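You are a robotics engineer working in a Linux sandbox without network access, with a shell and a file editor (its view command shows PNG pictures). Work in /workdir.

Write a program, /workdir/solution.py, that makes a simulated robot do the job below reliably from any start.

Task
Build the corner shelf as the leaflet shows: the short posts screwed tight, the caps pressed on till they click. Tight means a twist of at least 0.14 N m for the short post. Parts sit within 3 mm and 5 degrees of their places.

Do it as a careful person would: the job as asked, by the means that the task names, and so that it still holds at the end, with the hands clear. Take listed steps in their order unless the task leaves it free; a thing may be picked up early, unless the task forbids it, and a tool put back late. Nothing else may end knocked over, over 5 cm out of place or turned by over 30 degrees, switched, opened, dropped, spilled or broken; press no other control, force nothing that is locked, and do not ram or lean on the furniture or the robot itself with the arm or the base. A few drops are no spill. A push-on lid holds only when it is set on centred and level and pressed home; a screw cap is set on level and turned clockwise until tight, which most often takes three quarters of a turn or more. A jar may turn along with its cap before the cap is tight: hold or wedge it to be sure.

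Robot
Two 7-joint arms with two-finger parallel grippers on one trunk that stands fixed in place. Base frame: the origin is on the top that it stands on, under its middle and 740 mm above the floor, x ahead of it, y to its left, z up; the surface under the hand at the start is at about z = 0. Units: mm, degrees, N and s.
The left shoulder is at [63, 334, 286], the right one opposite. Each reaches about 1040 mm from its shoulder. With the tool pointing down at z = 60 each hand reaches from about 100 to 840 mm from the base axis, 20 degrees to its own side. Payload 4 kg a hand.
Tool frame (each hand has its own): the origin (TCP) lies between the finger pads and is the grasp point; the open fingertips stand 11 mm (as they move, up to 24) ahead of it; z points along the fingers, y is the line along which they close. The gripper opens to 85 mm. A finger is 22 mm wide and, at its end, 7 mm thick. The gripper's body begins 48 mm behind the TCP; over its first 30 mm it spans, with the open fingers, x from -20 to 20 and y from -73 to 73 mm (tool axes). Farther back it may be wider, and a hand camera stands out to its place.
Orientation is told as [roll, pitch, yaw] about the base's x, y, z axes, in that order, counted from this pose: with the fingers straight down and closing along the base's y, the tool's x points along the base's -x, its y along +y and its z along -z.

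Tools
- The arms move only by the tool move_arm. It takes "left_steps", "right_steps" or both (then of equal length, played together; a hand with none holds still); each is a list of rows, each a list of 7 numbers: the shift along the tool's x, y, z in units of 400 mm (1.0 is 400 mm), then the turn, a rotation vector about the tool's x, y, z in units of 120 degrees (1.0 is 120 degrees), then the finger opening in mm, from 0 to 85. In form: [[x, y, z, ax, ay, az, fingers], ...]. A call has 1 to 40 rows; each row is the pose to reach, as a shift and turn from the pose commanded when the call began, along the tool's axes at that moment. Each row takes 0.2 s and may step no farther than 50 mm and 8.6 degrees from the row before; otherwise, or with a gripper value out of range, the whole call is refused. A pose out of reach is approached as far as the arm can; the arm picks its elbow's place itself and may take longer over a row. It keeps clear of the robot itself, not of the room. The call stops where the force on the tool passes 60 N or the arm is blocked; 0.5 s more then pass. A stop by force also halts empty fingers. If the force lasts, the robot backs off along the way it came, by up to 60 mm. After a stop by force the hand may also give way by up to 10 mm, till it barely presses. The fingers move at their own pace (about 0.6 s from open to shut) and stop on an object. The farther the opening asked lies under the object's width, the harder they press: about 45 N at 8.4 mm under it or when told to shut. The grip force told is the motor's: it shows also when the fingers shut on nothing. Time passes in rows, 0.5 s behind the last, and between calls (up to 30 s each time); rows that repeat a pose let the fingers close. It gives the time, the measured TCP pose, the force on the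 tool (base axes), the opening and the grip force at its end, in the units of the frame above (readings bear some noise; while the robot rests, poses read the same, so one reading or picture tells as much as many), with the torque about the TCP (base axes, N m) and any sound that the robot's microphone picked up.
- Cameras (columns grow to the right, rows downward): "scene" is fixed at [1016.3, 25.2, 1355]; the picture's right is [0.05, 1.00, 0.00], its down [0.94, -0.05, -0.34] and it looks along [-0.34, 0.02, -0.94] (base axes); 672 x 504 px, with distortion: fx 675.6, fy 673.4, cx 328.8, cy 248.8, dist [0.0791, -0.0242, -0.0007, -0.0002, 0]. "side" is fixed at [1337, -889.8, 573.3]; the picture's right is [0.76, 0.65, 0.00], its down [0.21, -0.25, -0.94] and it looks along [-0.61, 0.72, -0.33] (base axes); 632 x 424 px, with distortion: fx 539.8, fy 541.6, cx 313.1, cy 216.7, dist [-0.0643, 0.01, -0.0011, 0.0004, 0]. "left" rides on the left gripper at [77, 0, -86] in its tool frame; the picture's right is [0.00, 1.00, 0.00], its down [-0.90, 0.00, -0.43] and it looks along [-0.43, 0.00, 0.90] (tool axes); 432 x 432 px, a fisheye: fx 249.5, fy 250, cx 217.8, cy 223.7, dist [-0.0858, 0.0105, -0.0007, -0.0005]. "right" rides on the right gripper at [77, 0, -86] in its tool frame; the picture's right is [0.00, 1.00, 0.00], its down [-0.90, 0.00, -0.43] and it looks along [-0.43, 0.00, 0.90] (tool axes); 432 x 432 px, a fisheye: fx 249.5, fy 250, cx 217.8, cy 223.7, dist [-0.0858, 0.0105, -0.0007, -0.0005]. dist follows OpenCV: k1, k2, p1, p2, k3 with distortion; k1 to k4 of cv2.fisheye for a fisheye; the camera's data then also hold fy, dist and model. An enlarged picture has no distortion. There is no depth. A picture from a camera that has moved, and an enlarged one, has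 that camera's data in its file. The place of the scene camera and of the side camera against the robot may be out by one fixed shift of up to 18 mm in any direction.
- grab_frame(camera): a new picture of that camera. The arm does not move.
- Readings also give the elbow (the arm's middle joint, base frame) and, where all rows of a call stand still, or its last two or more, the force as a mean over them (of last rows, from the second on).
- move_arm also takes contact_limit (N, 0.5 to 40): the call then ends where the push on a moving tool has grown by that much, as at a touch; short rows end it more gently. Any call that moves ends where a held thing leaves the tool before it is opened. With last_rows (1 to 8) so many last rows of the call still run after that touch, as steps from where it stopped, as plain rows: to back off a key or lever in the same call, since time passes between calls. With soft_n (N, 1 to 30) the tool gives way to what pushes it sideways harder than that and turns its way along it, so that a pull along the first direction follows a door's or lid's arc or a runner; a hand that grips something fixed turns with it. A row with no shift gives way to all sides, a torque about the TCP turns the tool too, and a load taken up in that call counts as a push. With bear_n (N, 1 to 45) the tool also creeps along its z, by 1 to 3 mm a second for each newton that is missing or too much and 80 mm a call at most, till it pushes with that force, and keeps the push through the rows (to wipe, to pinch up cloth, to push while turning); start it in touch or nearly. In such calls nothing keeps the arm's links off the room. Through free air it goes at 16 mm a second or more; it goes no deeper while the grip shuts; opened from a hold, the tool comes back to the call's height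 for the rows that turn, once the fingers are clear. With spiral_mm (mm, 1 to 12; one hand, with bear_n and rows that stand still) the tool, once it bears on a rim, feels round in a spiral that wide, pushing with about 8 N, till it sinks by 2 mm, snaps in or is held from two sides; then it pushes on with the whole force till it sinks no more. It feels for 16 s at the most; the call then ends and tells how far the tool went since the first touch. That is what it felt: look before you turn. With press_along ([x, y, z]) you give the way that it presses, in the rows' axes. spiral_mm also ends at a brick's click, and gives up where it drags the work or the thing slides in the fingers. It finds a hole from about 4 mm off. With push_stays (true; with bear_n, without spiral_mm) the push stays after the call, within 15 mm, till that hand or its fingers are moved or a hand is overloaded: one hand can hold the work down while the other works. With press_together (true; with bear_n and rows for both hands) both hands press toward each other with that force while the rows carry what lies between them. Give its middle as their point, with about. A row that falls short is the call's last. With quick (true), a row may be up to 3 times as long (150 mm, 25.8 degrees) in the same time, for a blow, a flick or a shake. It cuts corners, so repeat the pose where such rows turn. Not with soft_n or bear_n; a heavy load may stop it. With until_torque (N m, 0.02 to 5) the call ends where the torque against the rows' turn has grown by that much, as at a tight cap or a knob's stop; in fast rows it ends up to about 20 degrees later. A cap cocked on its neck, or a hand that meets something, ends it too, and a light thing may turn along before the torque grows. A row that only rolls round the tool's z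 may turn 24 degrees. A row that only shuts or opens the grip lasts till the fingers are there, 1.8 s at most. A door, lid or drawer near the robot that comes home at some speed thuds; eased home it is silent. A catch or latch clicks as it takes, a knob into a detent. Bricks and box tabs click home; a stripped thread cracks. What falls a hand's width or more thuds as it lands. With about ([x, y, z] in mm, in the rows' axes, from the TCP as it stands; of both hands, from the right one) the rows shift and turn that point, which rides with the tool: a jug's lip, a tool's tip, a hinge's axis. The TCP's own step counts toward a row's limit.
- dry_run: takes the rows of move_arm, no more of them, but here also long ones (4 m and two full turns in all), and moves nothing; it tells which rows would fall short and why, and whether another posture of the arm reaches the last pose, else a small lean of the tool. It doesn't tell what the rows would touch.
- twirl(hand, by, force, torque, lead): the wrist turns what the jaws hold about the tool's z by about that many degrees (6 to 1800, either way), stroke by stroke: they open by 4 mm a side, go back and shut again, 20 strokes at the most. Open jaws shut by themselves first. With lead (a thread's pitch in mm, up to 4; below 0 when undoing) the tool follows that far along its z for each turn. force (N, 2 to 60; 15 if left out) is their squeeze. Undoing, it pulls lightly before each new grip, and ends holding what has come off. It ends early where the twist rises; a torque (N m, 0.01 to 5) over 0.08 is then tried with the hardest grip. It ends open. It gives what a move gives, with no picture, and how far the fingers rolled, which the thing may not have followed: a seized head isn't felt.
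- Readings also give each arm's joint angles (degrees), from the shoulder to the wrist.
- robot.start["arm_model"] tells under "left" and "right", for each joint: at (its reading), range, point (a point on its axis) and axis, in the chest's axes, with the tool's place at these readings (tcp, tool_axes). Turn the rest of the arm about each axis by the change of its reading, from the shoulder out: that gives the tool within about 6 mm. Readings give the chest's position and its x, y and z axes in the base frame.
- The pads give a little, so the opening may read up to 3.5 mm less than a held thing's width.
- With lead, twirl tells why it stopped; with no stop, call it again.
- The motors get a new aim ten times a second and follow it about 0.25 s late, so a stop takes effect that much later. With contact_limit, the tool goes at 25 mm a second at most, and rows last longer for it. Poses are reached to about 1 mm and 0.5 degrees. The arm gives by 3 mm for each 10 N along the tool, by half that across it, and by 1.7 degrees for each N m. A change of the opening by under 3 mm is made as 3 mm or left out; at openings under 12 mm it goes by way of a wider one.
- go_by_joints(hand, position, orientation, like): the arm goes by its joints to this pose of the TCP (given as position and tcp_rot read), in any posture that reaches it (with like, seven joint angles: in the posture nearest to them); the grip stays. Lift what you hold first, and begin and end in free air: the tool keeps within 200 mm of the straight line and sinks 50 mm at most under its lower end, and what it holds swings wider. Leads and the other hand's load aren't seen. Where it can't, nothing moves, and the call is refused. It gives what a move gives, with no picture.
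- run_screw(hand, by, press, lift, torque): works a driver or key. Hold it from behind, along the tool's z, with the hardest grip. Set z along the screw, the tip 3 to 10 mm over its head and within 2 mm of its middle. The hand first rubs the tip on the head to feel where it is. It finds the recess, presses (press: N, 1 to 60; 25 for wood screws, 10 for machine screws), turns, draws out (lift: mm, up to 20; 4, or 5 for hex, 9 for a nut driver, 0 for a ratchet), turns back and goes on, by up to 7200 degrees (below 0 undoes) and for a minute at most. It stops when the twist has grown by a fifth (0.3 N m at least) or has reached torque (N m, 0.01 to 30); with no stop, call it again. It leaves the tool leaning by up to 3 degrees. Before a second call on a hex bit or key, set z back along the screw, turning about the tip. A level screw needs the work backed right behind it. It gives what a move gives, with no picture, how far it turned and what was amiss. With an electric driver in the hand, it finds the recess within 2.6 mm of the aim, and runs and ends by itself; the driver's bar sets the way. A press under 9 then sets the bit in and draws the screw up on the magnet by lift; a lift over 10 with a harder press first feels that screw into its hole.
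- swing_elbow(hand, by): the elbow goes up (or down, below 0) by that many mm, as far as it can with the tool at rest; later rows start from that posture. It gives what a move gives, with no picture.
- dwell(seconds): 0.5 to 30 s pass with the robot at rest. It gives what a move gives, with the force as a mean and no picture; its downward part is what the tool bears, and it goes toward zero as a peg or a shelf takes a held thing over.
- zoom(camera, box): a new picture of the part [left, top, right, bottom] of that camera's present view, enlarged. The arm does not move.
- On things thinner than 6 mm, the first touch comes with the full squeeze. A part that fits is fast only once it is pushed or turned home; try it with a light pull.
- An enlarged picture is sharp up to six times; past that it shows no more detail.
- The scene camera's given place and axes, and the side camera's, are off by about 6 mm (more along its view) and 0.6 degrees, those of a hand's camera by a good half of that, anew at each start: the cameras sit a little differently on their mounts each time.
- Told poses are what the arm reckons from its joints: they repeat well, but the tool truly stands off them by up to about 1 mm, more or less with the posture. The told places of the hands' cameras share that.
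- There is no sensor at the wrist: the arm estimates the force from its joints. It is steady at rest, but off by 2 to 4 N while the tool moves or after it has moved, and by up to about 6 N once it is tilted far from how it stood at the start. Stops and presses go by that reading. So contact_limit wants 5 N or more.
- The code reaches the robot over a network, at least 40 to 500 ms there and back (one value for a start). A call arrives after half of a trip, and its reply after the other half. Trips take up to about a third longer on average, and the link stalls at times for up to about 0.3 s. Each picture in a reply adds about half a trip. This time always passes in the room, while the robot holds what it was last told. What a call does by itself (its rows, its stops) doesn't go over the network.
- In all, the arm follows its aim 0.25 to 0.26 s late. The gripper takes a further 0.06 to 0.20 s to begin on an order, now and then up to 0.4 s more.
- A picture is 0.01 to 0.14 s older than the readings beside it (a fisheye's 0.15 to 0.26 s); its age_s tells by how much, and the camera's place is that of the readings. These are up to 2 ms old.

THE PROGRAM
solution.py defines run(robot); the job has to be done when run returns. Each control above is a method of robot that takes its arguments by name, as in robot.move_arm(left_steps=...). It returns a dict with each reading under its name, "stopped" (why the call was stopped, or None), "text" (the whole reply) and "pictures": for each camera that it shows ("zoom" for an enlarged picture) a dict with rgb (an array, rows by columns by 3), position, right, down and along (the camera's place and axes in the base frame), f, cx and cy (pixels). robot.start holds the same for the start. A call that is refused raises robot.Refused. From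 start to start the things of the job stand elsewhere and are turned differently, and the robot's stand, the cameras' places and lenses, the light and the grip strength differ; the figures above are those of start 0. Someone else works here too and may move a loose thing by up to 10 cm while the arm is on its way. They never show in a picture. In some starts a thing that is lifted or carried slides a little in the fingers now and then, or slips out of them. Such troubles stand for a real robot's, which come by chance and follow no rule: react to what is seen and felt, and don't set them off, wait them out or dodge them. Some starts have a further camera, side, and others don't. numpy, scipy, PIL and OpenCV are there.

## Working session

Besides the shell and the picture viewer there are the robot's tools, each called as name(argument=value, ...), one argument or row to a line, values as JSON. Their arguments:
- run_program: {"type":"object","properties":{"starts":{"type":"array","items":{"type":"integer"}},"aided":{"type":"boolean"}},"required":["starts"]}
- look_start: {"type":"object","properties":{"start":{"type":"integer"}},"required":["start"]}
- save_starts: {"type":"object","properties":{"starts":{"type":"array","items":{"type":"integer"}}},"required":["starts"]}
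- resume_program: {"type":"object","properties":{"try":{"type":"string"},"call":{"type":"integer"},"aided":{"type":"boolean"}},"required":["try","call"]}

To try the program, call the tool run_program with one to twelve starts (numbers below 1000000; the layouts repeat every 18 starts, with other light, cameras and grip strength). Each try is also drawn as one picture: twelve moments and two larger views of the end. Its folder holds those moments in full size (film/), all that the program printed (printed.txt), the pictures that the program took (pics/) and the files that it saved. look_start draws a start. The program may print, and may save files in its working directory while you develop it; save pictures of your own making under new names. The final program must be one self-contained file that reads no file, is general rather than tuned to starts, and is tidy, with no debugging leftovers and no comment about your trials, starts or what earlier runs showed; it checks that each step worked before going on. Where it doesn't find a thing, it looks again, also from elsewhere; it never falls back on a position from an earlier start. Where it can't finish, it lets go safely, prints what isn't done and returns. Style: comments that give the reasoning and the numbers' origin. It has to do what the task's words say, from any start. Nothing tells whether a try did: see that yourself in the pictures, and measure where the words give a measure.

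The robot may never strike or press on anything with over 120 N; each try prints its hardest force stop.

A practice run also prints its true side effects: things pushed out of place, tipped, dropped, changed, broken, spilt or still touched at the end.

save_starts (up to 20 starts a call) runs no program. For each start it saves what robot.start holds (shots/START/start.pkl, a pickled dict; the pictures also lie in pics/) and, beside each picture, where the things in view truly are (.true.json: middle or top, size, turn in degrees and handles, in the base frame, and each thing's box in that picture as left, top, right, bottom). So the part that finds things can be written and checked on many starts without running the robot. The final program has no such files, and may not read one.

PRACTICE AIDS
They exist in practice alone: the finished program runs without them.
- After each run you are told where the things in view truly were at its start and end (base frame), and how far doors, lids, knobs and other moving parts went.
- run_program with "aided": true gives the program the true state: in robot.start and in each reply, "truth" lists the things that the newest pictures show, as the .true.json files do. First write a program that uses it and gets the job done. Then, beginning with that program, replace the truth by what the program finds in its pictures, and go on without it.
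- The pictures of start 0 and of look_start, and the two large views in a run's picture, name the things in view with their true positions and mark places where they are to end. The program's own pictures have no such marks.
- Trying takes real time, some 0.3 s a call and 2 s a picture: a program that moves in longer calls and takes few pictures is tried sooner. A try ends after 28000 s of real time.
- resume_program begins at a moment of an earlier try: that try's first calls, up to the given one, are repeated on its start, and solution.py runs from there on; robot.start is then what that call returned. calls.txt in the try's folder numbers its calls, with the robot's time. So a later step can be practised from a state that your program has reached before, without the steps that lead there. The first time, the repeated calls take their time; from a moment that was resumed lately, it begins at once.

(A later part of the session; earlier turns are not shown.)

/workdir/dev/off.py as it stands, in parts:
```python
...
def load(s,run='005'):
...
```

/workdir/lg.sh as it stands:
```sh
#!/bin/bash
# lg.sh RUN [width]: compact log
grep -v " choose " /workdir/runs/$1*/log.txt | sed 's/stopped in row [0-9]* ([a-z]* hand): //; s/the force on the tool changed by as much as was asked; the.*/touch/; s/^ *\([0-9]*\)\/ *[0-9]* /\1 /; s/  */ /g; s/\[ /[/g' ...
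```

```bash
cd /workdir; ./lg.sh 019_start0 230 | head -90; ls runs/019_start0 runs/019_start0/dbg
```

```text
9 jump [P[450. -450. 390.] lean0 cam-0] => None [-15.8 12.7 1.8 76.7 -0.3 90.4 17.7] (5s)
19 jump [P[450. 450. 390.] lean0 cam-0] => None [-15.2 12.7 2.7 76.8 -0.6 90.4 17.7] (6s)
55 calibrate [right, P[370.3 -28.4 30. ] lean180 cam0] => True (array([364.7, -19.6, 22.8]), array([-0.6, -0.7, 0.3, 0.1, 0.1, -0.4])) (25s)
85 calibrate [left, P[370.3 -28.4 30. ] lean180 cam0] => True (array([364.6, -19.7, 22.8]), array([0.8, -0.4, 0.7, -0.2, -0.1, 0.2])) (23s)
85 set_up [] => None #1 (64s)
85 survey_tiers [] => None [H[434. 307.3 48.5] t0 b0, H[436.8 -202.5 47.8] t0 b1] #2 (4s)
103 inspect [[594.7 401.3 14.8], 45.00] => [L[599.6 399.3 72.3] t0 b-52] #3 (12s)
113 inspect [[596.7 273.3 14.8], 45.00] => [L[599.8 269.6 72.1] t0 b99] #4 (9s)
120 inspect [[594.7 333.3 14.8], 45.00] => [L[599.6 334.6 72.2] t0 b-66] #5 (8s)
134 inspect [[656.6 -58.7 14.8], 45.00] => [S[658.5 -60.1 26.4] t90 b14] #6 (12s)
143 inspect [[532.6 -336.7 14.8], 45.00] => [S[532.5 -339.2 26.2] t90 b-96] #7 (9s)
158 inspect [[564.7 91.3 14.8], 45.00] => [C[565.6 89.7 24.3] t0 b-6] #8 (12s)
166 inspect [[626.7 197.3 14.8], 45.00] => [C[627.8 196.7 24.6] t0 b-18] #9 (8s)
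174 inspect [[470.7 191.3 14.8], 45.00] => [C[473.6 189.8 24.3] t0 b120] #10 (9s)
182 inspect [[436.6 52.3 32. ], 75] => [] #11 (11s)
199 inspect [[436.8 -202.5 47.8], 75] => [] #12 (19s)
215 inspect [[434. 307.3 48.5], 75] => [] #13 (16s)
231 inspect [[466.6 -300.7 14.8], 45] => [S[464.4 -301.5 25.9] t90 b128] #14 (13s)
231 survey [short post] => None [H[434. 307.3 48.5] t0 b0, H[436.8 -202.5 47.8] t0 b1, L[599.6 399.3 72.3] t0 b-52, L[599.8 269.6 72.1] t0 b99, L[599.6 334.6 72.2] t0 b-66, S[658.5 -60.1 26.4] t90 b14, S[532.5 -339.2 26.2] t90 b-9
231 STATE c129 call 129
231 === WORK 1 short post
266 inspect [[658.5 -60.1 14.8], 25] => [S[658.5 -60. 26.5] t90 b14] #15 (23s)
283 approach [right, S[658.2 -60.5 26.5] t90 b14, P[646.3 -63. 45.7] lean0 cam14, 37.20] => None S[658.2 -60.5 26.5] t90 b14 #16 (12s)
286 take [right P[646.1 -63.5 45.7] lean0 cam14 -> P[584.6 -47.2 45.9] lean0 cam-90 open 37/37] => None (24.0, array([27.2, 57.1, 7.4, 55.1, -6.9, 68.2, -6.8])) (17s)
291 look_in_hand [right] => None [[0.90, 0.89], [-34. 0.3 18.2], [57.3 -0. -1.9]] #17 (2s)
297 set_down [right P[646.1 -63.5 45.7] lean0 cam14 -> P[584.6 -47.2 45.9] lean0 cam-90 open 37/37] => None S[584.5 -59.6 29.7] t90 b-90 (15s)
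304 inspect [[584.5 -59.6 14.8], 25] => [S[585.9 -59.1 26.7] t90 b-90] #18 (8s)
315 approach [right, S[586.1 -55.8 26.7] t90 b-90, P[585.9 -61.6 41.7] lean45 cam-90, 37.20] => None S[586.1 -55.8 26.7] t90 b-90 #19 (10s)
318 take [right P[585.2 -58.5 42.5] lean45 cam-91 -> P[403.5 -1.3 87.4] lean45 cam150 open 37/37] => None (23.6, array([9.9, 51.6, 7. , 89.7, -65.5, 57.1, -49.1])) (15s)
330 look_in_hand [right] => None [[0.55, 0.50], [-18.8 0.1 46.4], [38.3 0. -42.6]] #20 (2s)
330 peg [-0. -0. -0.] 0.00041838193955325427
336 foot [0.8 0.2 6.2]
344 play right {'bear_n': 8, 'spiral_mm': 4} 5 goal [406.2 -2.1 90.7] at [402.9 -0.4 84.1] F [2.7 -0.1 -1.2] w 23.6 T [1.2 6. 2.3] stop: it sank and bears again, or is held from two sides; the com | the right tool went since the f
344 foot [-2.5 1.9 -0.4]
346 set_on [short post] => None (156s)
356 approach [right, S[387.9 8.4 85.2] t0 b-124, P[387. 8.4 108.5] lean0 cam150, 37.20] => None S[387.9 8.4 85.2] t0 b-124 #21 (7s)
356 twirl {'hand': 'right', 'by': 1800, 'force': 20, 'torque': 0.2, 'lead': 1.25} -> [390.0, 5.1, 105.1] [-0.07, -0.09, -0.05] stop: None | fingers rolled: 1030.0 strokes: 6
420 twirl {'hand': 'right', 'by': 1800, 'force': 20, 'torque': 0.2, 'lead': 1.25} -> [391.8, 5.3, 104.4] [-0.07, -0.34, 0.0] stop: the twist at the wrist rose to the torque asked for | fingers rolled: 399.0 strokes: 5
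469 twirl {'hand': 'right', 'by': 45, 'force': 20, 'torque': 0.22, 'lead': 1.25} -> [392.3, 5.5, 104.7] [0.03, 0.05, 0.05] stop: the twist at the wrist rose to the torque asked for | fingers rolled: 2.0 strokes: 2
490 review [right] => None [[0.67, [3.2 -1.2 -1.3], [0.3 -0.3 1.5]], [0.52, [0.3 -0.9 0.9], 0.52], [0.00, [-0. -0. -0.], 0.00], [0.00, [0. 0. 0.], 0.01]] #22 (8s)
490 STATE c202 call 202
490 === WORK 2 short post
518 inspect [[532.5 -339.2 14.8], 25] => [S[529.3 -338.9 26.2] t90 b-96] #23 (20s)
540 approach [right, S[529.3 -338.3 26.2] t90 b-96, P[532. -312.5 45.4] lean0 cam-96, 37.20] => None S[529.3 -338.3 26.2] t90 b-96 #24 (15s)
542 take [right P[532.8 -312.3 46. ] lean0 cam-96 -> P[584.6 -33.2 45.9] lean0 cam-90 open 37/37] => None (23.2, array([17.3, 38.3, 23.5, 99.6, -20.2, 46.2, -79.8])) (19s)
546 look_in_hand [right] => None [[0.89, 0.89], [-20.9 0.2 18.3], [57.3 -0.1 -1.9]] #25 (2s)
553 set_down [right P[532.8 -312.3 46. ] lean0 cam-96 -> P[584.6 -33.2 45.9] lean0 cam-90 open 37/37] => None S[584.8 -59.3 29.1] t90 b-90 (16s)
559 inspect [[584.8 -59.3 14.8], 25] => [S[584.6 -58.7 26.7] t90 b-91] #26 (7s)
571 approach [right, S[584.8 -56.9 26.7] t90 b-91, P[584.5 -61.2 41.7] lean45 cam-91, 37.20] => None S[584.8 -56.9 26.7] t90 b-91 #27 (9s)
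574 take [right P[585.2 -59.3 41.4] lean45 cam-90 -> P[508.5 -6.2 87.3] lean45 cam91 open 37/37] => None (23.2, array([2.8, 51.8, -4.7, 89.5, -57.5, 50.6, -53. ])) (12s)
583 look_in_hand [right] => None [[0.87, 0.82], [-23.2 0.3 43.3], [40.3 -0.1 -40.8]] #28 (2s)
583 peg [0. 0. 0.] 0.0
589 foot [0.7 -0.8 3.8]
606 play right {'bear_n': 8, 'spiral_mm': 4} 5 goal [508.9 -6. 88.2] at [506.8 -6.2 88.1] F [1.3 2.4 3.7] w 23.2 T [-1.5 3.3 5.6] stop: | the right tool went since the first touch: [-2.2, 0.0, -0.1]
606 foot [-1.4 -1. 3.7]
606 set_on [short post] => RAISED (158s)
606 TROUBLE Mishap('a short post does not go onto its stud') 
606 STATE f252 call 252
609 play right {} 3 goal [506.7 -6.2 118.1] at [505.4 -8.1 115.4] F [3.6 2.4 -3.8] w 23.2 T [-3.3 3.4 4.7] stop: | 
617 look_in_hand [right] => None [[0.53, 0.35], [-17.5 0.4 48.6], [35.5 -0.1 -45. ]] #29 (3s)
624 set_down [right P[508.5 -6.2 87.3] lean45 cam91 -> P[585.2 -59.3 41.4] lean45 cam-90 open 37/37] => None S[585.4 -58.3 31.8] t91 b-91 (32s)
626 SOUND move_arm [('heard', 'thud, thud')]
628 play right {} 8 goal [584.2 -126.9 380. ] at [582.5 -121.5 380.3] F [2.6 1.5 -1.5] w 36.8 T [-0.9 4.1 4.6] stop: | heard: thud, thud
634 survey_tiers [] => None [H[434. 307.3 48. ] t0 b0, H[436.9 -202.6 47.8] t0 b1] #30 (4s)
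634 clear_shelf [] => None (0s)
646 review [right] => RAISED #31 (11s)
646 TROUBLE Mishap('the bottom tier does not lie as it should') 
646 STATE f282 call 282
657 survey_tiers [] => None [H[433.9 307.4 47.8] t0 b0, H[436.8 -202.5 47.8] t0 b1] #32 (4s)
657 clear_shelf [] => None (0s)
668 review [right] => RAISED #33 (10s)
668 TROUBLE Mishap('the bottom tier does not lie as it should') 
668 STATE f302 call 302
679 survey_tiers [] => None [H[434. 307.3 47.9] t0 b0, H[436.8 -202.6 47.6] t0 b1] #34 (4s)
679 clear_shelf [] => None (0s)
691 review [right] => RAISED #35 (10s)
691 TROUBLE Mishap('the bottom tier does not lie as it should') 
691 STATE f322 call 322
702 survey_tiers [] => None [H[434. 307.3 48.3] t0 b0, H[436.8 -202.6 47.6] t0 b1] #36 (4s)
702 clear_shelf [] => None (0s)
713 review [right] => RAISED #37 (10s)
713 TROUBLE Mishap('the bottom tier does not lie as it should') 
713 STATE f342 call 342
724 survey_tiers [] => None [H[433.9 307.4 47.7] t0 b0, H[437. -202.5 48.1] t0 b1] #38 (5s)
724 clear_shelf [] => None (0s)
735 review [right] => RAISED #39 (10s)
735 TROUBLE Mishap('the bottom tier does not lie as it should') 
735 STATE f362 call 362
746 survey_tiers [] => None [H[434. 307.3 48.2] t0 b0, H[436.8 -202.6 47.7] t0 b1] #40 (5s)
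746 clear_shelf [] => None (0s)
runs/019_start0:
calls.txt
dbg
film
film.png
log.txt
pics
printed.txt
solution.py
state_c129.pkl
state_c202.pkl
state_f252.pkl
state_f282.pkl
state_f302.pkl
state_f322.pkl
state_f342.pkl
state_f362.pkl
state_f382.pkl
state_f402.pkl
state_f422.pkl
state_f442.pkl
state_f462.pkl
state_f482.pkl
state_f502.pkl
state_f522.pkl

runs/019_start0/dbg:
001_set_up.jpg
001_set_up.pkl
002_survey_tiers.jpg
002_survey_tiers.pkl
003_inspect.jpg
003_inspect.pkl
004_inspect.jpg
004_inspect.pkl
005_inspect.jpg
005_inspect.pkl
006_inspect.jpg
006_inspect.pkl
007_inspect.jpg
007_inspect.pkl
008_inspect.jpg
008_inspect.pkl
009_inspect.jpg
009_inspect.pkl
010_inspect.jpg
010_inspect.pkl
011_inspect.jpg
011_inspect.pkl
012_inspect.jpg
012_inspect.pkl
013_inspect.jpg
013_inspect.pkl
014_inspect.jpg
014_inspect.pkl
015_inspect.jpg
015_inspect.pkl
016_approach.jpg
016_approach.pkl
017_look_in_hand.jpg
017_look_in_hand.pkl
018_inspect.jpg
018_inspect.pkl
019_approach.jpg
019_approach.pkl
020_look_in_hand.jpg
020_look_in_hand.pkl
021_approach.jpg
021_approach.pkl
022_review.jpg
022_review.pkl
023_inspect.jpg
023_inspect.pkl
024_approach.jpg
024_approach.pkl
025_look_in_hand.jpg
025_look_in_hand.pkl
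026_inspect.jpg
026_inspect.pkl
027_approach.jpg
027_approach.pkl
028_look_in_hand.jpg
028_look_in_hand.pkl
029_look_in_hand.jpg
029_look_in_hand.pkl
030_survey_tiers.jpg
030_survey_tiers.pkl
031_review.jpg
031_review.pkl
032_survey_tiers.jpg
032_survey_tiers.pkl
033_review.jpg
033_review.pkl
034_survey_tiers.jpg
034_survey_tiers.pkl
035_review.jpg
035_review.pkl
036_survey_tiers.jpg
036_survey_tiers.pkl
037_review.jpg
037_review.pkl
038_survey_tiers.jpg
038_survey_tiers.pkl
039_review.jpg
039_review.pkl
040_survey_tiers.jpg
040_survey_tiers.pkl
041_review.jpg
041_review.pkl
042_survey_tiers.jpg
042_survey_tiers.pkl
043_review.jpg
043_review.pkl
044_survey_tiers.jpg
044_survey_tiers.pkl
045_review.jpg
045_review.pkl
046_survey_tiers.jpg
046_survey_tiers.pkl
047_review.jpg
047_review.pkl
048_survey_tiers.jpg
048_survey_tiers.pkl
049_review.jpg
049_review.pkl
050_survey_tiers.jpg
050_survey_tiers.pkl
051_review.jpg
051_review.pkl
052_survey_tiers.jpg
052_survey_tiers.pkl
053_review.jpg
053_review.pkl
054_survey_tiers.jpg
054_survey_tiers.pkl
055_review.jpg
055_review.pkl
```

```bash
cd /workdir; ./lg.sh 019_start9 230 | sed -n '1,70p' | grep -v " inspect \[" | head -50; echo; ./lg.sh 019_start5 200 | grep -E "peg|foot|TROUBLE|WORK|spiral|square|tier off|press" 
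```

```text
8 jump [P[450. -450. 390.] lean0 cam-0] => None [-15.5 12.9 2.5 76.5 -0.5 90.8 17.9] (4s)
17 jump [P[450. 450. 390.] lean0 cam-0] => None [-17.2 12.8 0.2 76.6 -0.1 90.5 17.6] (5s)
54 calibrate [right, P[382.4 -33.4 30. ] lean180 cam-1] => True (array([364.8, -20.2, 22.9]), array([-0.4, -2.1, -5.2, -0.2, 0.2, -0.1])) (25s)
85 calibrate [left, P[382.4 -33.4 30. ] lean180 cam-1] => True (array([364.8, -19.9, 22.8]), array([1.7, 2. , 2.4, 0. , -0.1, 0.5])) (24s)
85 set_up [] => None #1 (63s)
85 survey_tiers [] => None [H[435. 307.1 45.9] t1 b0, H[435.1 -202.8 45.5] t0 b0] #2 (4s)
183 survey [short post] => None [H[435. 307.1 45.9] t1 b0, H[435.1 -202.8 45.5] t0 b0, L[600.1 269.4 71.8] t0 b83, C[554.9 229.5 24.2] t0 b13, L[599.7 399.6 71.9] t0 b27, L[599.5 334.2 71.8] t0 b44, C[644.3 -172. 24.2] t0 b-9, C[6
183 STATE c103 call 103
183 === WORK 1 short post
229 approach [right, S[680.7 -272. 20.4] t79 b162, P[680.7 -272.2 30.8] lean42 cam-18, 37.20] => None S[680.7 -272. 20.4] t79 b162 #12 (12s)
232 take [right P[679.9 -271.9 32.8] lean42 cam-18 -> P[401.9 2.9 87.7] lean37 cam-15 open 37/37] => None (23.5, array([37.6, 48.6, 32.8, 108.7, -10.7, -6.5, -28.8])) (16s)
238 look_in_hand [right] => None [[0.79, 0.79], [18.1 0.1 51.2], [-33.8 -0. -46.3]] #13 (2s)
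238 peg [-1.1 -0. -0. ] 0.8932450046716677
244 foot [0.6 -0.4 0.3]
247 set_on [short post] => None (85s)
256 approach [right, S[389.7 5.5 85.8] t0 b84, P[390.3 5.5 108.7] lean0 cam-15, 37.20] => None S[389.7 5.5 85.8] t0 b84 #14 (7s)
256 twirl {'hand': 'right', 'by': 1800, 'force': 20, 'torque': 0.2, 'lead': 1.25} -> [389.1, 5.3, 107.2] [0.12, 0.01, 0.07] stop: None | fingers rolled: 870.0 strokes: 6
317 twirl {'hand': 'right', 'by': 1800, 'force': 20, 'torque': 0.2, 'lead': 1.25} -> [389.4, 5.6, 106.5] [0.06, 0.08, 0.1] stop: the twist at the wrist rose to the torque asked for | fingers rolled: 553.0 strokes: 6
377 twirl {'hand': 'right', 'by': 45, 'force': 20, 'torque': 0.22, 'lead': 1.25} -> [390.1, 6.7, 106.4] [0.08, -0.01, -0.1] stop: the twist at the wrist rose to the torque asked for | fingers rolled: 2.0 strokes: 2
399 review [right] => None [[0.80, [2.3 -1.4 -0.2], [0.1 0. 1.5]], [0.61, [-0.3 0.4 1.3], 0.39], [0.00, [0. -0. -0.], 0.00], [0.00, [-0. -0. -0.], 0.00]] #15 (8s)
399 STATE c151 call 151
399 === WORK 2 short post
433 approach [right, S[606. -19.6 26.7] t90 b-137, P[594.6 -30.3 45.2] lean37 cam-137, 37.20] => None S[606. -19.6 26.7] t90 b-137 #17 (14s)
436 take [right P[594.4 -30.4 45.4] lean38 cam-137 -> P[512.6 -9.6 100.3] lean53 cam106 open 37/37] => None (23.1, array([29.2, 40.9, 8. , 109.3, -111.8, 16.8, -54.7])) (18s)
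448 look_in_hand [right] => None [[0.84, 0.81], [-36.7 0.1 50. ], [45.3 0. -35.1]] #18 (2s)
448 peg [0.3 -0.4 -0. ] 0.15044355404990528
454 foot [0. 0.6 8.5]
458 play right {'bear_n': 8, 'spiral_mm': 4} 5 goal [512.1 -7.6 105.5] at [513.1 -11.7 100. ] F [1. 0.9 -2. ] w 23.1 T [2. -0.2 1. ] stop: it sank and bears again, or is held from two sides; the com | the right tool went since the
458 foot [1. -3.5 3. ]
458 set_on [short post] => RAISED (79s)
458 TROUBLE Mishap('a short post does not go onto its stud') 
458 STATE f178 call 178
464 play right {} 26 goal [594.4 -30.4 75.4] at [547.3 -19.5 130.6] F [-0.2 1.1 -2.9] w 0.0 T [2.2 -0.9 -0.7] stop: the held thing left the tool; the commanded pose is now th | 
464 set_down [right P[512.6 -9.6 100.3] lean53 cam106 -> P[594.4 -30.4 45.4] lean38 cam-137 open 37/37] => RAISED (5s)
464 TROUBLE Mishap('the right hand was stopped on its way: the held thing left the tool; the commanded pose is now the measured one') 
464 STATE f181 call 181
477 survey_tiers [] => None [H[435. 307.1 46. ] t0 b0, H[435. -202.8 45.5] t0 b0] #19 (5s)
477 clear_shelf [] => None (0s)
489 review [right] => RAISED #20 (10s)
489 TROUBLE Mishap('the bottom tier does not lie as it should') 
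489 STATE f201 call 201
500 survey_tiers [] => None [H[435.1 307.1 46. ] t1 b0, H[435. -202.8 45.3] t0 b0] #21 (4s)
500 clear_shelf [] => None (0s)
512 review [right] => RAISED #22 (10s)
512 TROUBLE Mishap('the bottom tier does not lie as it should') 
512 STATE f221 call 221
523 survey_tiers [] => None [H[435.1 307.1 46. ] t1 b0, H[435. -202.8 45.4] t0 b0] #23 (4s)
523 clear_shelf [] => None (0s)
535 review [right] => RAISED #24 (10s)
535 TROUBLE Mishap('the bottom tier does not lie as it should') 

205 === WORK 1 short post
281 peg [-0.8 -0.2 -0. ] 0.7007257147695
289 foot [-0.5 -0.7 -0.2]
442 === WORK 2 short post
506 peg [-0. -1. -0.] 0.739769380026201
512 foot [-0.4 -0.6 7. ]
518 play right {'bear_n': 8, 'spiral_mm': 4} 5 goal [454.3 -53.7 79.3] at [453.9 -57.7 73.3] F [1.9 -0.2 -0.1] w 23.0 T [-0.5 2. 1.6] stop: it sank and bears again, or is held from two sides; the com 
518 foot [-0.8 -4.6 1. ]
678 === WORK 3 short post
801 peg [-1.1 -0.4 0. ] 0.8986957145483349
809 foot [0.5 -0.2 -0.4]
972 === WORK 4 holed tier
1003 square_up [] => None (28s)
1061 tier off 0.8619848690737919
1076 === WORK 5 long post
1116 peg [-0.4 -0.6 -0. ] 0.6623497168499547
1124 foot [0.3 0.7 2.9]
1142 play left {'bear_n': 8, 'spiral_mm': 4} 5 goal [334.6 -45.1 188.9] at [335.1 -44.7 188.4] F [2.9 1.9 7.3] w 23.0 T [1. 0.7 0.7] stop: | the left tool went since the first touch: [0.5, 0.6, -0.4]
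1142 foot [0.8 1.1 2.4]
1156 === WORK 6 long post
1209 peg [-1.2 -0.3 -0. ] 0.6014896894346211
1218 foot [0.2 0.1 2.5]
1230 === WORK 7 long post
1266 peg [-1.4 0. -0. ] 0.5854031187873605
1275 foot [-0.7 -0.2 3.1]
1293 play left {'bear_n': 8, 'spiral_mm': 4} 5 goal [334.3 70.1 189.5] at [335.4 71.3 188.8] F [3.5 -4.1 6.9] w 23.0 T [-4.6 -2.8 -1.1] stop: | the left tool went since the first touch: [0.6, 1.4, -0.
1293 foot [0.4 1. 2.4]
1307 === WORK 8 holed tier
1376 tier off 0.8110609809499463
1392 === WORK 9 cap
1488 peg [0. 0.6 -0. ] 0.47268762358462035
1495 foot [0.5 0.3 5.9]
1513 play right {'bear_n': 8, 'spiral_mm': 4} 5 goal [344.4 -42.3 257. ] at [345.1 -40.9 257.1] F [0. 1. 6.8] w 25.3 T [-3.9 1.1 -1. ] stop: | the right tool went since the first touch: [0.0, 0.6, 0.0
1513 foot [1.2 1.7 6. ]
1513 TROUBLE Mishap("a cap does not go onto its long post's spigot") 
1561 === WORK 9 cap
1605 TROUBLE Mishap('a cap is no longer where it was') 
1657 === WORK 9 cap
1760 peg [-0.8 0.3 -0. ] 0.5928853257713629
1768 foot [-0.3 -0.1 -1. ]
1785 press snap [1.9 -1.9 -2.6]
1799 === WORK 10 cap
1850 peg [0. 0.2 0. ] 0.467958274116656
1858 foot [-0.3 -0. -0.9]
1872 press snap [0.6 0.2 -2.5]
1888 === WORK 11 cap
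1938 peg [-1.3 -0.1 -0. ] 0.6741291614825556
1946 foot [0.5 -0. -1.4]
1960 press snap [0.4 1.9 -2.5]
```

View /workdir/runs/019_start0/dbg/028_look_in_hand.jpg

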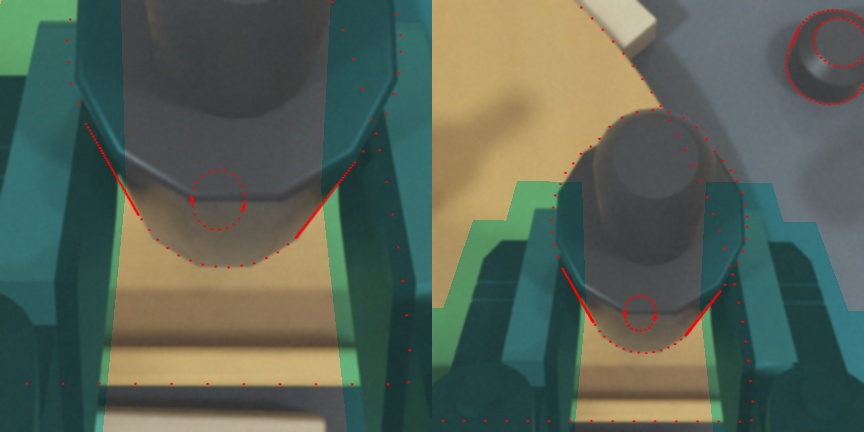

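```bash
cd /workdir/dev; cat d_vision.py d2_spot.py; cat offs.py
```

```text
# ---------------------------------------------------------------------------------------------
# Vision: the outlines of the known shapes are fitted to the edges in enlarged pictures.
# ---------------------------------------------------------------------------------------------

def hull(pixels):
    return cv2.convexHull(pixels.astype(np.float32), returnPoints=False).ravel()


def within(polygon, pixels):
    side = unit(np.roll(polygon, -1, 0) - polygon)
    off = pixels[:, None] - polygon
    return (side[:, 0] * off[..., 1] - side[:, 1] * off[..., 0] > 0).all(axis=1)


def outline(pieces, project, spacing):
    """Points on the silhouette of convex pieces, and their outward normals in the picture."""
    rims = [piece[hull(project(piece))] for piece in pieces]
    points, normals = [], []
    for rim in rims:
        loop = np.vstack([rim, rim[:1]])
        way = np.r_[0, np.cumsum(np.linalg.norm(np.diff(loop, axis=0), axis=1))]
        at = np.arange(spacing / 2, way[-1], spacing)
        k = np.searchsorted(way, at) - 1
        spots = loop[k] + (loop[k + 1] - loop[k]) * ((at - way[k]) / (way[k + 1] - way[k]))[:, None]
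        outward = unit(np.diff(project(loop), axis=0))[k] @ [[0, -1], [1, 0]]
        free = np.ones(len(at), bool)
        for other in rims:
            if other is not rim:
                free &= ~within(project(other), project(spots) + 0.05 * outward)
        points.append(spots[free])
        normals.append(outward[free])
    return np.vstack(points), np.vstack(normals)


def camera_pose(picture):
    axes = np.array([picture["right"], picture["down"], picture["along"]]).T
    return Pose(picture["position"], Rotation.from_matrix(axes).as_matrix())


class Camera:
    """A camera's place on whatever carries it; `error` is found by calibration."""

    def __init__(self, picture, told):
        self.told, self.error = told, np.zeros(6)
        self.mat = None     # how the board's grey-blue mat looks to this camera
        self.lens = {key: value for key, value in picture.items() if key != "rgb"}
        self.size = np.array(picture["rgb"].shape[1::-1])

    @property
    def mount(self):
        return self.told.nudged(self.error)

    def box(self, carrier, points):
        """The part of the camera's own (distorted) picture that holds the points."""
        lens = self.lens
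        matrix = np.array([[lens["f"], 0, lens["cx"]], [0, lens.get("fy", lens["f"]), lens["cy"]], [0, 0, 1]])
        seen = (carrier @ self.mount).inv()(points)
        seen[:, 2] = np.maximum(seen[:, 2], 0.5 * np.hypot(*seen.T[:2]))
        model = cv2.fisheye if lens.get("model") == "fisheye" else cv2
        dist = np.array(lens.get("dist", np.zeros(4)), float)
        pixels = model.projectPoints(seen[None], np.zeros(3), np.zeros(3), matrix, dist)[0].reshape(-1, 2)
        # Past six times an enlarged picture gains nothing.
        half = np.clip(np.ptp(pixels, axis=0), self.size / 6, self.size) / 2
        middle = np.clip((pixels.min(0) + pixels.max(0)) / 2, half, self.size - half)
        return [int(round(v)) for v in (*(middle - half), *(middle + half))]


class View:
    """An enlarged (pinhole) picture. A fourth channel is 0 where the hand hides the scene."""

    def __init__(self, picture, camera, carrier, opening=None):
        self.camera, self.carrier = camera, carrier
        self.f, self.centre = picture["f"], vec(picture["cx"], picture["cy"])
        rgb = cv2.GaussianBlur(picture["rgb"].astype(np.float32), (0, 0), 1.0)
        self.image = np.dstack([rgb, np.ones_like(rgb[..., 0])])
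        if opening is not None:
            for low, high, _ in gripper_boxes(opening)[:13]:
                self.hide(carrier(corners(np.subtract(low, 1.5), np.add(high, 1.5))))

    @property
    def pose(self):
        return self.carrier @ self.camera.mount

    def pixels(self, seen):
        return seen[..., :2] / np.maximum(seen[..., 2:], 5) * self.f + self.centre

    def project(self, points):
        return self.pixels(self.pose.inv()(points))

    def hide(self, points):
        """Marks what a convex thing covers as unknown."""
        pixels = self.project(points)
        known = self.image[..., 3].copy()
        cv2.fillConvexPoly(known, pixels[hull(pixels)].astype(np.int32), 0)
        self.image[..., 3] = known

    def without(self, parts):
        """A copy in which these parts count as unknown, since they may hide others."""
        view = copy.copy(self)
        view.image = self.image.copy()
        for part in parts:
            for piece in part.kind.pieces:
                view.hide(part.pose(piece))
        return view

    def sample(self, pixels):
        return cv2.remap(self.image, pixels.astype(np.float32), None, cv2.INTER_LINEAR, borderValue=0)


def ramp(value, low, high):
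    return np.clip((value - low) / (high - low), 0, 1)


def contrast(tone, step, colour):
    """How well a change of colour from inside to outside suits the edge of a thing of this tone.
    Shares of the colour are used, which depend neither on the exposure nor on the colour cast.
    A shadow's edge changes the lightness but hardly the warmth, so warmth counts double."""
    share = step / (colour + 5)
    lighter, warmer = share.mean(axis=-1), share[..., 0] - share[..., 2]
    return {"dark": lambda: lighter + 2 * np.abs(warmer),
            "pale": lambda: np.maximum(-lighter, 0) + 2 * np.abs(warmer),
            "wood": lambda: -1.5 * warmer,
            "peg": lambda: 1.5 * warmer,
            "crease": lambda: 2 * np.abs(lighter),
            "shade": lambda: lighter}[tone]()


def shades(colour):
    """Lightness and warmth (red over blue), as logarithms."""
    log = np.log(colour[..., :3] + 5)
    return np.stack([log.mean(axis=-1), log[..., 0] - log[..., 2]], -1)


def suits(tone, inside, outside, mat):
    """How well the colours at an edge suit a thing of this tone (0 to 1). Against the mat the dark parts
    are 0.15 to 0.5 darker, the pale ones 0.2 to 0.55 lighter, both 0.1 warmer; wood is 0.3 warmer or more.
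    Next to wood the glossy parts mirror it, but still stay cooler than it."""
    if tone not in ("dark", "pale"):
        return 1.0
    (light, warm), (light_out, warm_out) = (np.moveaxis(shades(colour) - mat, -1, 0) for colour in (inside, outside))
    plain = ramp(light if tone == "pale" else -light, 0, 0.15) * ramp(warm, 0.3, 0.2)
    mirroring = ramp(light if tone == "pale" else light_out - light, 0, 0.15) * ramp(warm, 0.1, 0.2) * ramp(warm_out - warm, 0.05, 0.15)
    return np.maximum(plain, mirroring)


def match_edges(kind, pose, view, reach):
    """Looks up to `reach` mm to both sides of the expected outline. Gives, for each point of it
    that is in sight, the way to the edge (mm), the edge's strength (0 to 1) and how that way
    changes with the part's pose and with the camera's."""
    relative = view.pose.inv() @ pose
    scale = view.f / relative(kind.middle)[2]                      # pixels for each mm
    pace = max(0.7, reach * scale / 30)
    gap = max(2, int(round(max(0.4, reach / 8) * scale / pace)))
    count = int(np.ceil(reach * scale / pace)) + 1
    ticks = np.arange(-count - gap, count + gap + 1) * pace
    found = []
    for points, normals, tone in kind.edges(relative.inv().p, lambda p: view.pixels(relative(p))):
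        if not len(points):
            continue
        seen = relative(points)
        line = view.sample(view.pixels(seen)[:, None] + ticks[:, None] * normals[:, None])
        inner, outer = line[:, :-2 * gap], line[:, 2 * gap:]
        known = np.minimum(inner, outer)[..., 3] > 0.999
        step, colour = (outer - inner)[..., :3], (outer + inner)[:, 1:-1, :3] / 2
        # Neighbours are judged against the same colour, or the peak would lean to the dark side.
        before, here, after = (contrast(tone, step[:, k:step.shape[1] - 2 + k], colour) for k in range(3))
        way = ticks[gap + 1:-gap - 1] + pace * 0.5 * (before - after) / np.minimum(before - 2 * here + after, -1e-6)
        way = way * seen[:, 2:] / view.f
        peak = (here >= before) & (here > after) & known[:, :-2] & known[:, 2:]
        # Grain gives steps of about 0.04, a clear edge 0.2 or more.
        quality = np.where(peak, np.tanh(np.maximum(here - 0.04, 0) / 0.15), 0)
        sides = (view.sample(view.pixels(seen)[:, None] + (ticks[gap + 1:-gap - 1, None] + off * scale) * normals[:, None]) for off in (-2, 2))
        quality = quality * suits(tone, *sides, view.camera.mat)
        best = np.arange(len(points)), (quality * np.exp(-np.minimum(way / reach, 5) ** 2)).argmax(axis=1)
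        push = np.c_[normals, -(normals * seen[:, :2]).sum(axis=1) / seen[:, 2]]
        own = push @ relative.R
        rows = np.c_[np.where(quality[best] > 0, way[best], 0), quality[best],
                     own, np.radians(np.cross(points - kind.middle, own)), -push, -np.radians(np.cross(seen, push))]
        found.append(rows[known[:, count]])
    rows = np.vstack(found)
    return rows[:, 0], rows[:, 1], rows[:, 2:8], rows[:, 8:]


def shifted(kind, pose, change):
    """A pose changed in its own axes, the turn taken about the part's middle."""
    return pose @ Pose(kind.middle).nudged(change) @ Pose(-kind.middle)


def support(kind, pose, views):
    """The share of the visible outline that lies on an edge (to 0.5 mm or a pixel). It is a
    geometric mean over the pictures, since a wrong reading may well suit one of them."""
    shares = []
    for view in views:
        slack = max(0.5, norm(view.pose.p - pose.p) / view.f)
        way, quality = match_edges(kind, pose, view, 2 * slack)[:2]
        if len(way) > 10 or isinstance(kind, Round):
            shares.append((quality * np.exp(-0.5 * (way / slack) ** 2)).sum() / max(len(way), 25))
    return float(np.prod(shares) ** (1 / len(shares))) if shares else 0.0


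def fit(kind, pose, views, doubt=(20, 20, 20, 30, 30, 30), reaches=(6, 6, 4, 4, 2.5, 1.5, 1, 1), camera=None):
    """Robust Gauss-Newton fit of a pose. `doubt` is how far it may stray, in mm and degrees
    along its own axes. With `camera`, that camera's mounting error is solved for as well."""
    stiffness = 1 / np.r_[doubt, (4, 4, 4, 0.5, 0.5, 0.5)] ** 2
    strayed = np.r_[np.zeros(6), camera.error if camera else np.zeros(6)]
    size = 12 if camera else 6
    for reach in reaches:
        way, quality, by_pose, by_camera = (np.concatenate(column) for column in
                                            zip(*(match_edges(kind, pose, view, reach) for view in views)))
        J, change = np.c_[by_pose, by_camera][:, :size], np.zeros(size)
        for slack in (reach / 2, reach / 3, reach / 4):
            weight = quality / (1 + ((way - J @ change) / slack) ** 2) ** 2 / max(reach, 1)
            change = np.linalg.solve(J.T @ (J * weight[:, None]) + np.diag(stiffness[:size]),
                                     J.T @ (weight * way) - (stiffness * strayed)[:size])
        pose = shifted(kind, pose, change[:6])
        strayed[:size] += change
        if camera:
            camera.error = strayed[6:].copy()
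    return pose


def placed(kind, middle, axis=Z, spin=0.0):
    R = swing(Z, axis) @ turn(Z * spin)
    return Pose(middle - R @ kind.middle, R)


@functools.lru_cache(maxsize=None)
def attitudes(kind):
    """The ways in which a part can come to rest, about the origin, its lowest point at z = 0."""
    if isinstance(kind, Tier):
        return [placed(kind, Z * PLATE, Z, spin) for spin in range(0, 360, 4)]
    tilts = (0, 45, 90, 135, 180) if kind is CAP else (0, 90)
    poses = [placed(kind, np.zeros(3), turn(heading(way) * tilt) @ Z) for tilt in tilts
             for way in (range(0, 360, 30 if kind is CAP else 6) if tilt % 180 else [0])]
    return [pose + Z * -pose(kind.skin)[:, 2].min() for pose in poses]


def spot(view, kind, poses, centre, half, cell=2.0, count=3):
    """Slides the outline of each attitude over a level patch of the room, `half` mm to all sides
    of `centre`. Gives the best places as (share of the outline that lies on edges, pose)."""
    eye, level = view.pose.p, centre[2] + min(pose(kind.middle)[2] for pose in poses)

    def flatten(points):
        return ((eye + (points - eye) * (level - eye[2]) / (points[:, 2:] - eye[2])) - centre)[:, :2] / cell

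    outlines = []
    for pose in poses:
        pose = pose + centre
        parts = kind.edges(pose.inv()(eye), lambda p: flatten(pose(p)))
        marks = [(tone, int(round(bearing(normal) / 22.5)) % 16, *np.rint(at).astype(int))
                 for points, normals, tone in parts if len(points) for at, normal in zip(flatten(pose(points)), normals)]
        outlines.append((pose, marks[::1 + len(marks) // 100]))
    inner = int(half / cell)
    rim = max(max(abs(i), abs(j)) for _, marks in outlines for _, _, i, j in marks)
    ticks = (np.arange(4 * (inner + rim) + 2) / 2 - inner - rim - 0.25) * cell
    plane = np.dstack([*np.meshgrid(centre[0] + ticks, centre[1] + ticks, indexing="ij"), np.full((len(ticks),) * 2, level)])
    patch = cv2.resize(view.sample(view.project(plane)), None, fx=0.5, fy=0.5, interpolation=cv2.INTER_AREA)
    known = cv2.erode(patch[..., 3], np.ones((3, 3))) > 0.999
    colour = cv2.blur(patch[..., :3], (3, 3))
    slope = np.stack([cv2.Sobel(patch[..., :3], -1, *order) / 4 for order in ((0, 1), (1, 0))], -1)

    @functools.lru_cache(maxsize=None)
    def response(tone, way):
        along, across = (slope @ heading(22.5 * way + extra)[:2].astype(np.float32) for extra in (0, 90))
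        strength = contrast(tone, along, colour) - np.maximum(contrast(tone, across, colour), contrast(tone, -across, colour))
        sides = (np.roll(patch, np.rint(off * heading(22.5 * way)[:2]).astype(int), (0, 1)) for off in (1.5, -1.5))
        strength = np.tanh(np.maximum(strength - 0.03, 0) / 0.2) * known * suits(tone, *sides, view.camera.mat)
        return (strength + cv2.dilate(strength, np.ones((3, 3)))) / 2

    side = 2 * inner + 1
    scores = np.array([sum(response(tone, way)[rim + i:rim + i + side, rim + j:rim + j + side]
                           for tone, way, i, j in marks) / len(marks) for _, marks in outlines])
    found = []
    for _ in range(count):
        k, i, j = np.unravel_index(scores.argmax(), scores.shape)
        found.append((float(scores[k, i, j]), outlines[k][0] + cell * vec(i - inner, j - inner, 0)))
        # Like attitudes nearby are the same find; unlike ones stay, as rival readings of it.
        alike = [angle(pose.axis, poses[k].axis) < 40 for pose in poses]
        near = int(min(kind.size, 60) / 2 / cell)
        scores[alike, max(i - near, 0):i + near + 1, max(j - near, 0):j + near + 1] = 0
    return found
# offline: load a saved state with the present code
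import sys,os,subprocess
os.chdir('/tmp')
src=''.join(open('/workdir/dev/'+f).read() for f in 'b_motion.py c_shapes.py d_vision.py d2_spot.py e_room.py f_eyes.py g_job.py h_build.py z_debug.py'.split())
open('/tmp/_all.py','w').write(src)
exec(compile(src,'/tmp/_all.py','exec'))
_LOG=sys.stdout
import pickle,glob
KN={k.name:k for k in (BOTTOM,HOLED,SHORT,LONG,CAP)}
def dbg(path):
    V,items=pickle.load(open(glob.glob('/workdir/runs/'+path+'*.pkl')[0],'rb')); out=[]
    for im,f,c,p,R,tp,tR,e,m in V:
        cam=Camera.__new__(Camera); cam.told,cam.error,cam.mat=Pose(tp,tR),e,m
        v=View.__new__(View); v.camera,v.f,v.centre,v.carrier=cam,f,c,Pose(p,R); v.raw=im[...,:3]
        v.image=np.dstack([cv2.GaussianBlur(im[...,:3].astype(np.float32),(0,0),1.0),(im[...,3]>127).astype(np.float32)]); out.append(v)
    return out,[Part(KN[n],Pose(p,R)) for n,p,R in items]
```

```bash
cd /workdir; python3 -c "
import json,glob
f=glob.glob('shots/0/pics/*scene*.true.json')[0]
d=json.load(open(f))
for e in (d if isinstance(d,list) else d.get('things',d)): print(json.dumps(e)[:400])
"; ./lg.sh 019_start5 220 | grep -E " take |look_in_hand|WORK|approach" | cut -c1-210
```

```text
{"name": "holed tier", "centre": [450.0, -190.0, 53.0], "size": [170.0, 170.0, 25.0], "yaw": 90.0, "tilt": 0, "foot_top_z": [40.0, 65.0], "box": [167, 175, 250, 259]}
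{"name": "holed tier", "centre": [450.0, 320.0, 53.0], "size": [170.0, 170.0, 25.0], "yaw": 90.0, "tilt": 0, "foot_top_z": [40.0, 65.0], "box": [407, 161, 487, 244]}
{"name": "long post", "centre": [600.0, 270.0, 72.0], "size": [24.0, 24.0, 113.0], "yaw": 90.0, "tilt": 0, "foot_top_z": [15.0, 128.0], "box": [429, 257, 447, 282]}
{"name": "long post", "centre": [600.0, 335.0, 72.0], "size": [24.0, 24.0, 113.0], "yaw": 90.0, "tilt": 0, "foot_top_z": [15.0, 128.0], "box": [460, 254, 481, 280]}
{"name": "long post", "centre": [600.0, 400.0, 72.0], "size": [24.0, 24.0, 113.0], "yaw": 90.0, "tilt": 0, "foot_top_z": [15.0, 128.0], "box": [491, 253, 514, 278]}
{"name": "short post", "centre": [465.0, -302.0, 27.0], "size": [24.0, 24.0, 95.0], "yaw": 127.0, "tilt": 90, "foot_top_z": [15.0, 39.0], "box": [137, 220, 167, 249]}
{"name": "post cap", "centre": [628.0, 197.0, 24.0], "size": [26.0, 26.0, 18.0], "yaw": -46.0, "tilt": 0, "foot_top_z": [15.0, 33.0], "box": [394, 284, 407, 298]}
{"name": "short post", "centre": [533.0, -339.0, 27.0], "size": [24.0, 24.0, 95.0], "yaw": -96.0, "tilt": 90, "foot_top_z": [15.0, 39.0], "box": [116, 256, 164, 269]}
{"name": "post cap", "centre": [566.0, 90.0, 24.0], "size": [26.0, 26.0, 18.0], "yaw": 53.0, "tilt": 0, "foot_top_z": [15.0, 33.0], "box": [341, 258, 353, 272]}
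{"name": "short post", "centre": [659.0, -60.0, 27.0], "size": [24.0, 24.0, 95.0], "yaw": 14.0, "tilt": 90, "foot_top_z": [15.0, 39.0], "box": [265, 289, 286, 335]}
{"name": "post cap", "centre": [474.0, 190.0, 24.0], "size": [26.0, 26.0, 18.0], "yaw": 154.0, "tilt": 0, "foot_top_z": [15.0, 33.0], "box": [385, 215, 397, 229]}
{"name": "seat cover", "centre": [288.0, 669.0, 58.0], "corners": [[163.0, 559.0, 59.0], [411.0, 554.0, 59.0], [418.0, 786.0, 59.0], [170.0, 791.0, 59.0]], "top_z": 59.0, "own_corners": [[418.0, 786.0, 59.0], [170.0, 791.0, 59.0], [163.0, 559.0, 59.0], [411.0, 554.0, 59.0]], "lies_open": 1.0, "box": [548, 70, 676, 177]}
{"name": "stool seat board", "centre": [290.0, 670.0, 49.0], "size": [240.0, 220.0, 18.0], "yaw": 180.0, "tilt": 0, "foot_top_z": [40.0, 58.0], "box": [557, 153, 663, 180]}
{"name": "studded bottom tier", "centre": [450.0, 65.0, 32.0], "size": [170.0, 170.0, 33.0], "yaw": 90.0, "tilt": 0, "foot_top_z": [15.0, 48.0], "box": [289, 172, 369, 254]}
205 === WORK 1 short post
268 approach [left, S[632.7 -45. 11.7] t90 b105, P[635.1 -53.2 25.6] lean53 cam-75, 32.20] => None S[632.7 -45. 11.7] t90 b105 #12 (18s)
271 take [left P[634.3 -52.7 25. ] lean53 cam-75 -> P[350.6 -34.4 76.9] lean37 cam45 open 32/37] => None (24.0, array([-6.2, 65.8, -39.7, 87.3, -50.4, 17.2, 116.8])) (20s)
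281 look_in_hand [left] => None [[0.88, 0.88], [13.2 0.2 39. ], [-35.1 -0.1 -45.3]] #13 (3s)
303 approach [left, S[339.4 -44.8 85.1] t0 b-76, P[339.4 -45. 108.2] lean0 cam45, 37.20] => None S[339.4 -44.8 85.1] t0 b-76 #14 (9s)
442 === WORK 2 short post
490 approach [right, S[534. -202.8 26.4] t90 b-31, P[523.6 -197.9 41.4] lean45 cam149, 37.20] => None S[534. -202.8 26.4] t90 b-31 #17 (16s)
493 take [right P[524.2 -197.2 41.3] lean45 cam148 -> P[454.5 -55.5 73.3] lean45 cam-90 open 37/37] => None (23.0, array([-9. , 68.7, -28.3, 54.7, -2.2, 95.5, 138. ])) (21s)
506 look_in_hand [right] => None [[0.90, 0.90], [16.3 0.3 33.1], [-40.3 -0.2 -40.8]] #18 (3s)
531 approach [right, S[454.4 -44.3 86.1] t0 b-87, P[453.8 -46.1 109.4] lean0 cam-90, 37.20] => None S[454.4 -44.3 86.1] t0 b-87 #19 (8s)
678 === WORK 3 short post
724 approach [right, S[630.3 -235.6 11.6] t90 b-87, P[630.7 -237.8 34.8] lean0 cam-87, 32.20] => None S[630.3 -235.6 11.6] t90 b-87 #22 (15s)
727 take [right P[630.4 -237.1 34.8] lean0 cam-87 -> P[485.4 105.6 50. ] lean0 cam180 open 32/37] => None (23.7, array([24. , 51. , 28.7, 76. , -25.8, 59.3, -77.8])) (18s)
738 look_in_hand [right] => None [[0.82, 0.81], [-47.8 0.2 21.5], [57.3 0.1 -1.5]] #23 (3s)
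789 approach [right, S[486.8 106.1 26.8] t90 b180, P[484.9 106.8 41.8] lean45 cam-0, 37.20] => None S[486.8 106.1 26.8] t90 b180 #25 (16s)
792 take [right P[484.2 106.3 41.8] lean45 cam-0 -> P[347.9 57.5 87.3] lean45 cam-60 open 37/37] => None (23.7, array([54. , 49.9, -16.8, 98.5, 86.1, 51.6, -133.1])) (21s)
801 look_in_hand [right] => None [[0.87, 0.86], [24.9 0.2 46.4], [-39.8 -0. -41.3]] #26 (3s)
824 approach [right, S[339.8 70.9 85.3] t0 b131, P[339.6 70.1 108.2] lean0 cam-60, 37.20] => None S[339.8 70.9 85.3] t0 b131 #27 (9s)
972 === WORK 4 holed tier
996 approach [left, B[388. 1.5 31.7] t0 b1, P[389.2 -68.6 58.7] lean0 cam1, 19.00] => None B[388. 1.5 31.7] t0 b1 #29 (16s)
1039 approach [left, H[386.8 256.3 48.9] t0 b-0, P[386.9 187.5 76.6] lean1 cam-0, 19.00] => None H[386.8 256.3 48.9] t0 b-0 #32 (12s)
1042 take [left P[388.2 187.4 76.3] lean0 cam-0 -> P[384.7 -69. 138.2] lean0 cam-0 open 19/19] => None (4.8, array([23.8, 22.7, 0.8, 119.3, -1.1, 37.8, -21.8])) (17s)
1047 look_in_hand [left] => None [[0.74, 0.74], [-72.6 3.2 36.1], [-0.2 -0.4 -57.3]] #33 (6s)
1061 look_in_hand [left] => None [[0.60, 0.60], [-72.6 3.2 36.4], [-0.3 -0. -57.3]] #34 (9s)
1076 === WORK 5 long post
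1104 approach [left, L[550. 349. 72.] t0 b50, P[550. 348. 92.2] lean0 cam-138, 37.80] => None L[550. 349. 72.] t0 b50 #37 (10s)
1108 take [left P[550. 349. 92.2] lean0 cam-138 -> P[338.5 -45.2 188.5] lean0 cam179 open 38/38] => None (23.0, array([-15.6, 36.8, -21. , 91.8, 15.3, 54.3, 127.1])) (14s)
1116 look_in_hand [left] => None [[0.92, 0.86], [1.3 0.1 74.2], [-4. -0. -57.2]] #38 (3s)
1156 === WORK 6 long post
1198 approach [left, L[550.2 284.2 71.9] t0 b-142, P[549.7 284.5 92.1] lean0 cam-144, 37.80] => None L[550.2 284.2 71.9] t0 b-142 #41 (14s)
1202 take [left P[550.2 284.2 92.1] lean0 cam-144 -> P[454.6 -46. 188.5] lean0 cam179 open 38/38] => None (24.0, array([-18.9, 41.4, -40.2, 91.4, 30.3, 58.2, 114.2])) (19s)
1209 look_in_hand [left] => None [[0.91, 0.85], [1.7 -0.1 75.2], [-4.4 0. -57.1]] #42 (2s)
1230 === WORK 7 long post
1256 approach [left, L[549.7 219.3 71.9] t0 b-164, P[549.7 219.4 92. ] lean0 cam-164, 37.80] => None L[549.7 219.3 71.9] t0 b-164 #45 (9s)
1260 take [left P[551.3 218.7 93.2] lean0 cam-164 -> P[340.9 70.3 188.5] lean0 cam179 open 38/38] => None (23.0, array([-13.8, 44.4, -45.9, 89.2, 35.1, 61. , 122.8])) (14s)
1266 look_in_hand [left] => None [[0.94, 0.87], [1.1 0.2 74.7], [-4.3 -0.1 -57.1]] #46 (3s)
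1307 === WORK 8 holed tier
1355 approach [right, H[386.6 -254.3 49.6] t0 b-0, P[386.7 -322.7 77.3] lean0 cam-0, 19.00] => None H[386.6 -254.3 49.6] t0 b-0 #50 (12s)
1358 take [right P[384.7 -324.3 77.6] lean0 cam-0 -> P[390.3 -67.4 242.7] lean0 cam2 open 19/19] => None (4.8, array([22.7, 20.8, 27.7, 125.5, -16. , 36.8, 16.1])) (17s)
1363 look_in_hand [right] => None [[0.66, 0.66], [-71.9 3.1 39.2], [-0.3 0.6 -57.3]] #51 (5s)
1376 look_in_hand [right] => None [[0.65, 0.65], [-72. 3.1 38.5], [-0.7 0.8 -57.3]] #52 (10s)
1392 === WORK 9 cap
1477 approach [right, C[562.1 -97.4 24.1] t0 b-13, P[562.2 -95.2 48.3] lean15 cam85, 40] => None C[562.1 -97.4 24.1] t0 b-13 #55 (26s)
1480 take [right P[563.7 -94.7 48.8] lean16 cam85 -> P[344.2 -43.3 251.6] lean15 cam46 open 40/31] => None (25.3, array([13. , 43. , -6.6, 88.8, -14. , 43.7, 77.4])) (32s)
1488 look_in_hand [right] => None [[0.84, 0.84], [-9.4 0.3 31.4], [14.7 0. -55.4]] #56 (3s)
1522 look_in_hand [right] => None [[0.82, 0.82], [-9.5 0.4 31.4], [14.8 0. -55.4]] #57 (3s)
1561 === WORK 9 cap
1657 === WORK 9 cap
1750 approach [left, C[581.6 100.8 24.3] t0 b-61, P[582.7 101.1 48.5] lean15 cam-151, 40] => None C[581.6 100.8 24.3] t0 b-61 #66 (24s)
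1753 take [left P[583. 101.2 48.2] lean15 cam-151 -> P[345.3 -43.9 251.6] lean15 cam-134 open 40/31] => None (25.9, array([24.7, 43.8, -10. , 87.2, 28.9, 45.5, 100. ])) (29s)
1760 look_in_hand [left] => None [[0.89, 0.89], [10.5 -0. 31.3], [-15. 0. -55.3]] #67 (2s)
1799 === WORK 10 cap
1840 approach [right, C[564.8 -95.3 24.1] t0 b-105, P[564.8 -95.4 43.1] lean0 cam-125, 40] => None C[564.8 -95.3 24.1] t0 b-105 #70 (17s)
1843 take [right P[563.6 -95. 42.4] lean0 cam-125 -> P[458.6 -41.6 246.4] lean0 cam-88 open 40/40] => None (25.3, array([49.6, 53.4, 48.4, 81. , -41.9, 64.7, -119.7])) (22s)
1850 look_in_hand [right] => None [[0.92, 0.92], [1.3 0.3 27.2], [0. 0. -57.3]] #71 (3s)
1888 === WORK 11 cap
1920 approach [right, C[487.5 -146.4 23.9] t0 b72, P[487.9 -146.6 43. ] lean0 cam-92, 40] => None C[487.5 -146.4 23.9] t0 b72 #74 (16s)
1924 take [right P[487.2 -146.4 43. ] lean0 cam-91 -> P[341.4 69.8 246.4] lean0 cam-178 open 40/40] => None (25.6, array([39.8, 38.5, 25.8, 100.7, -22.4, 46.3, -94.5])) (23s)
1938 look_in_hand [right] => None [[0.84, 0.84], [0.8 0.3 27.2], [-0.2 0. -57.3]] #75 (3s)
```

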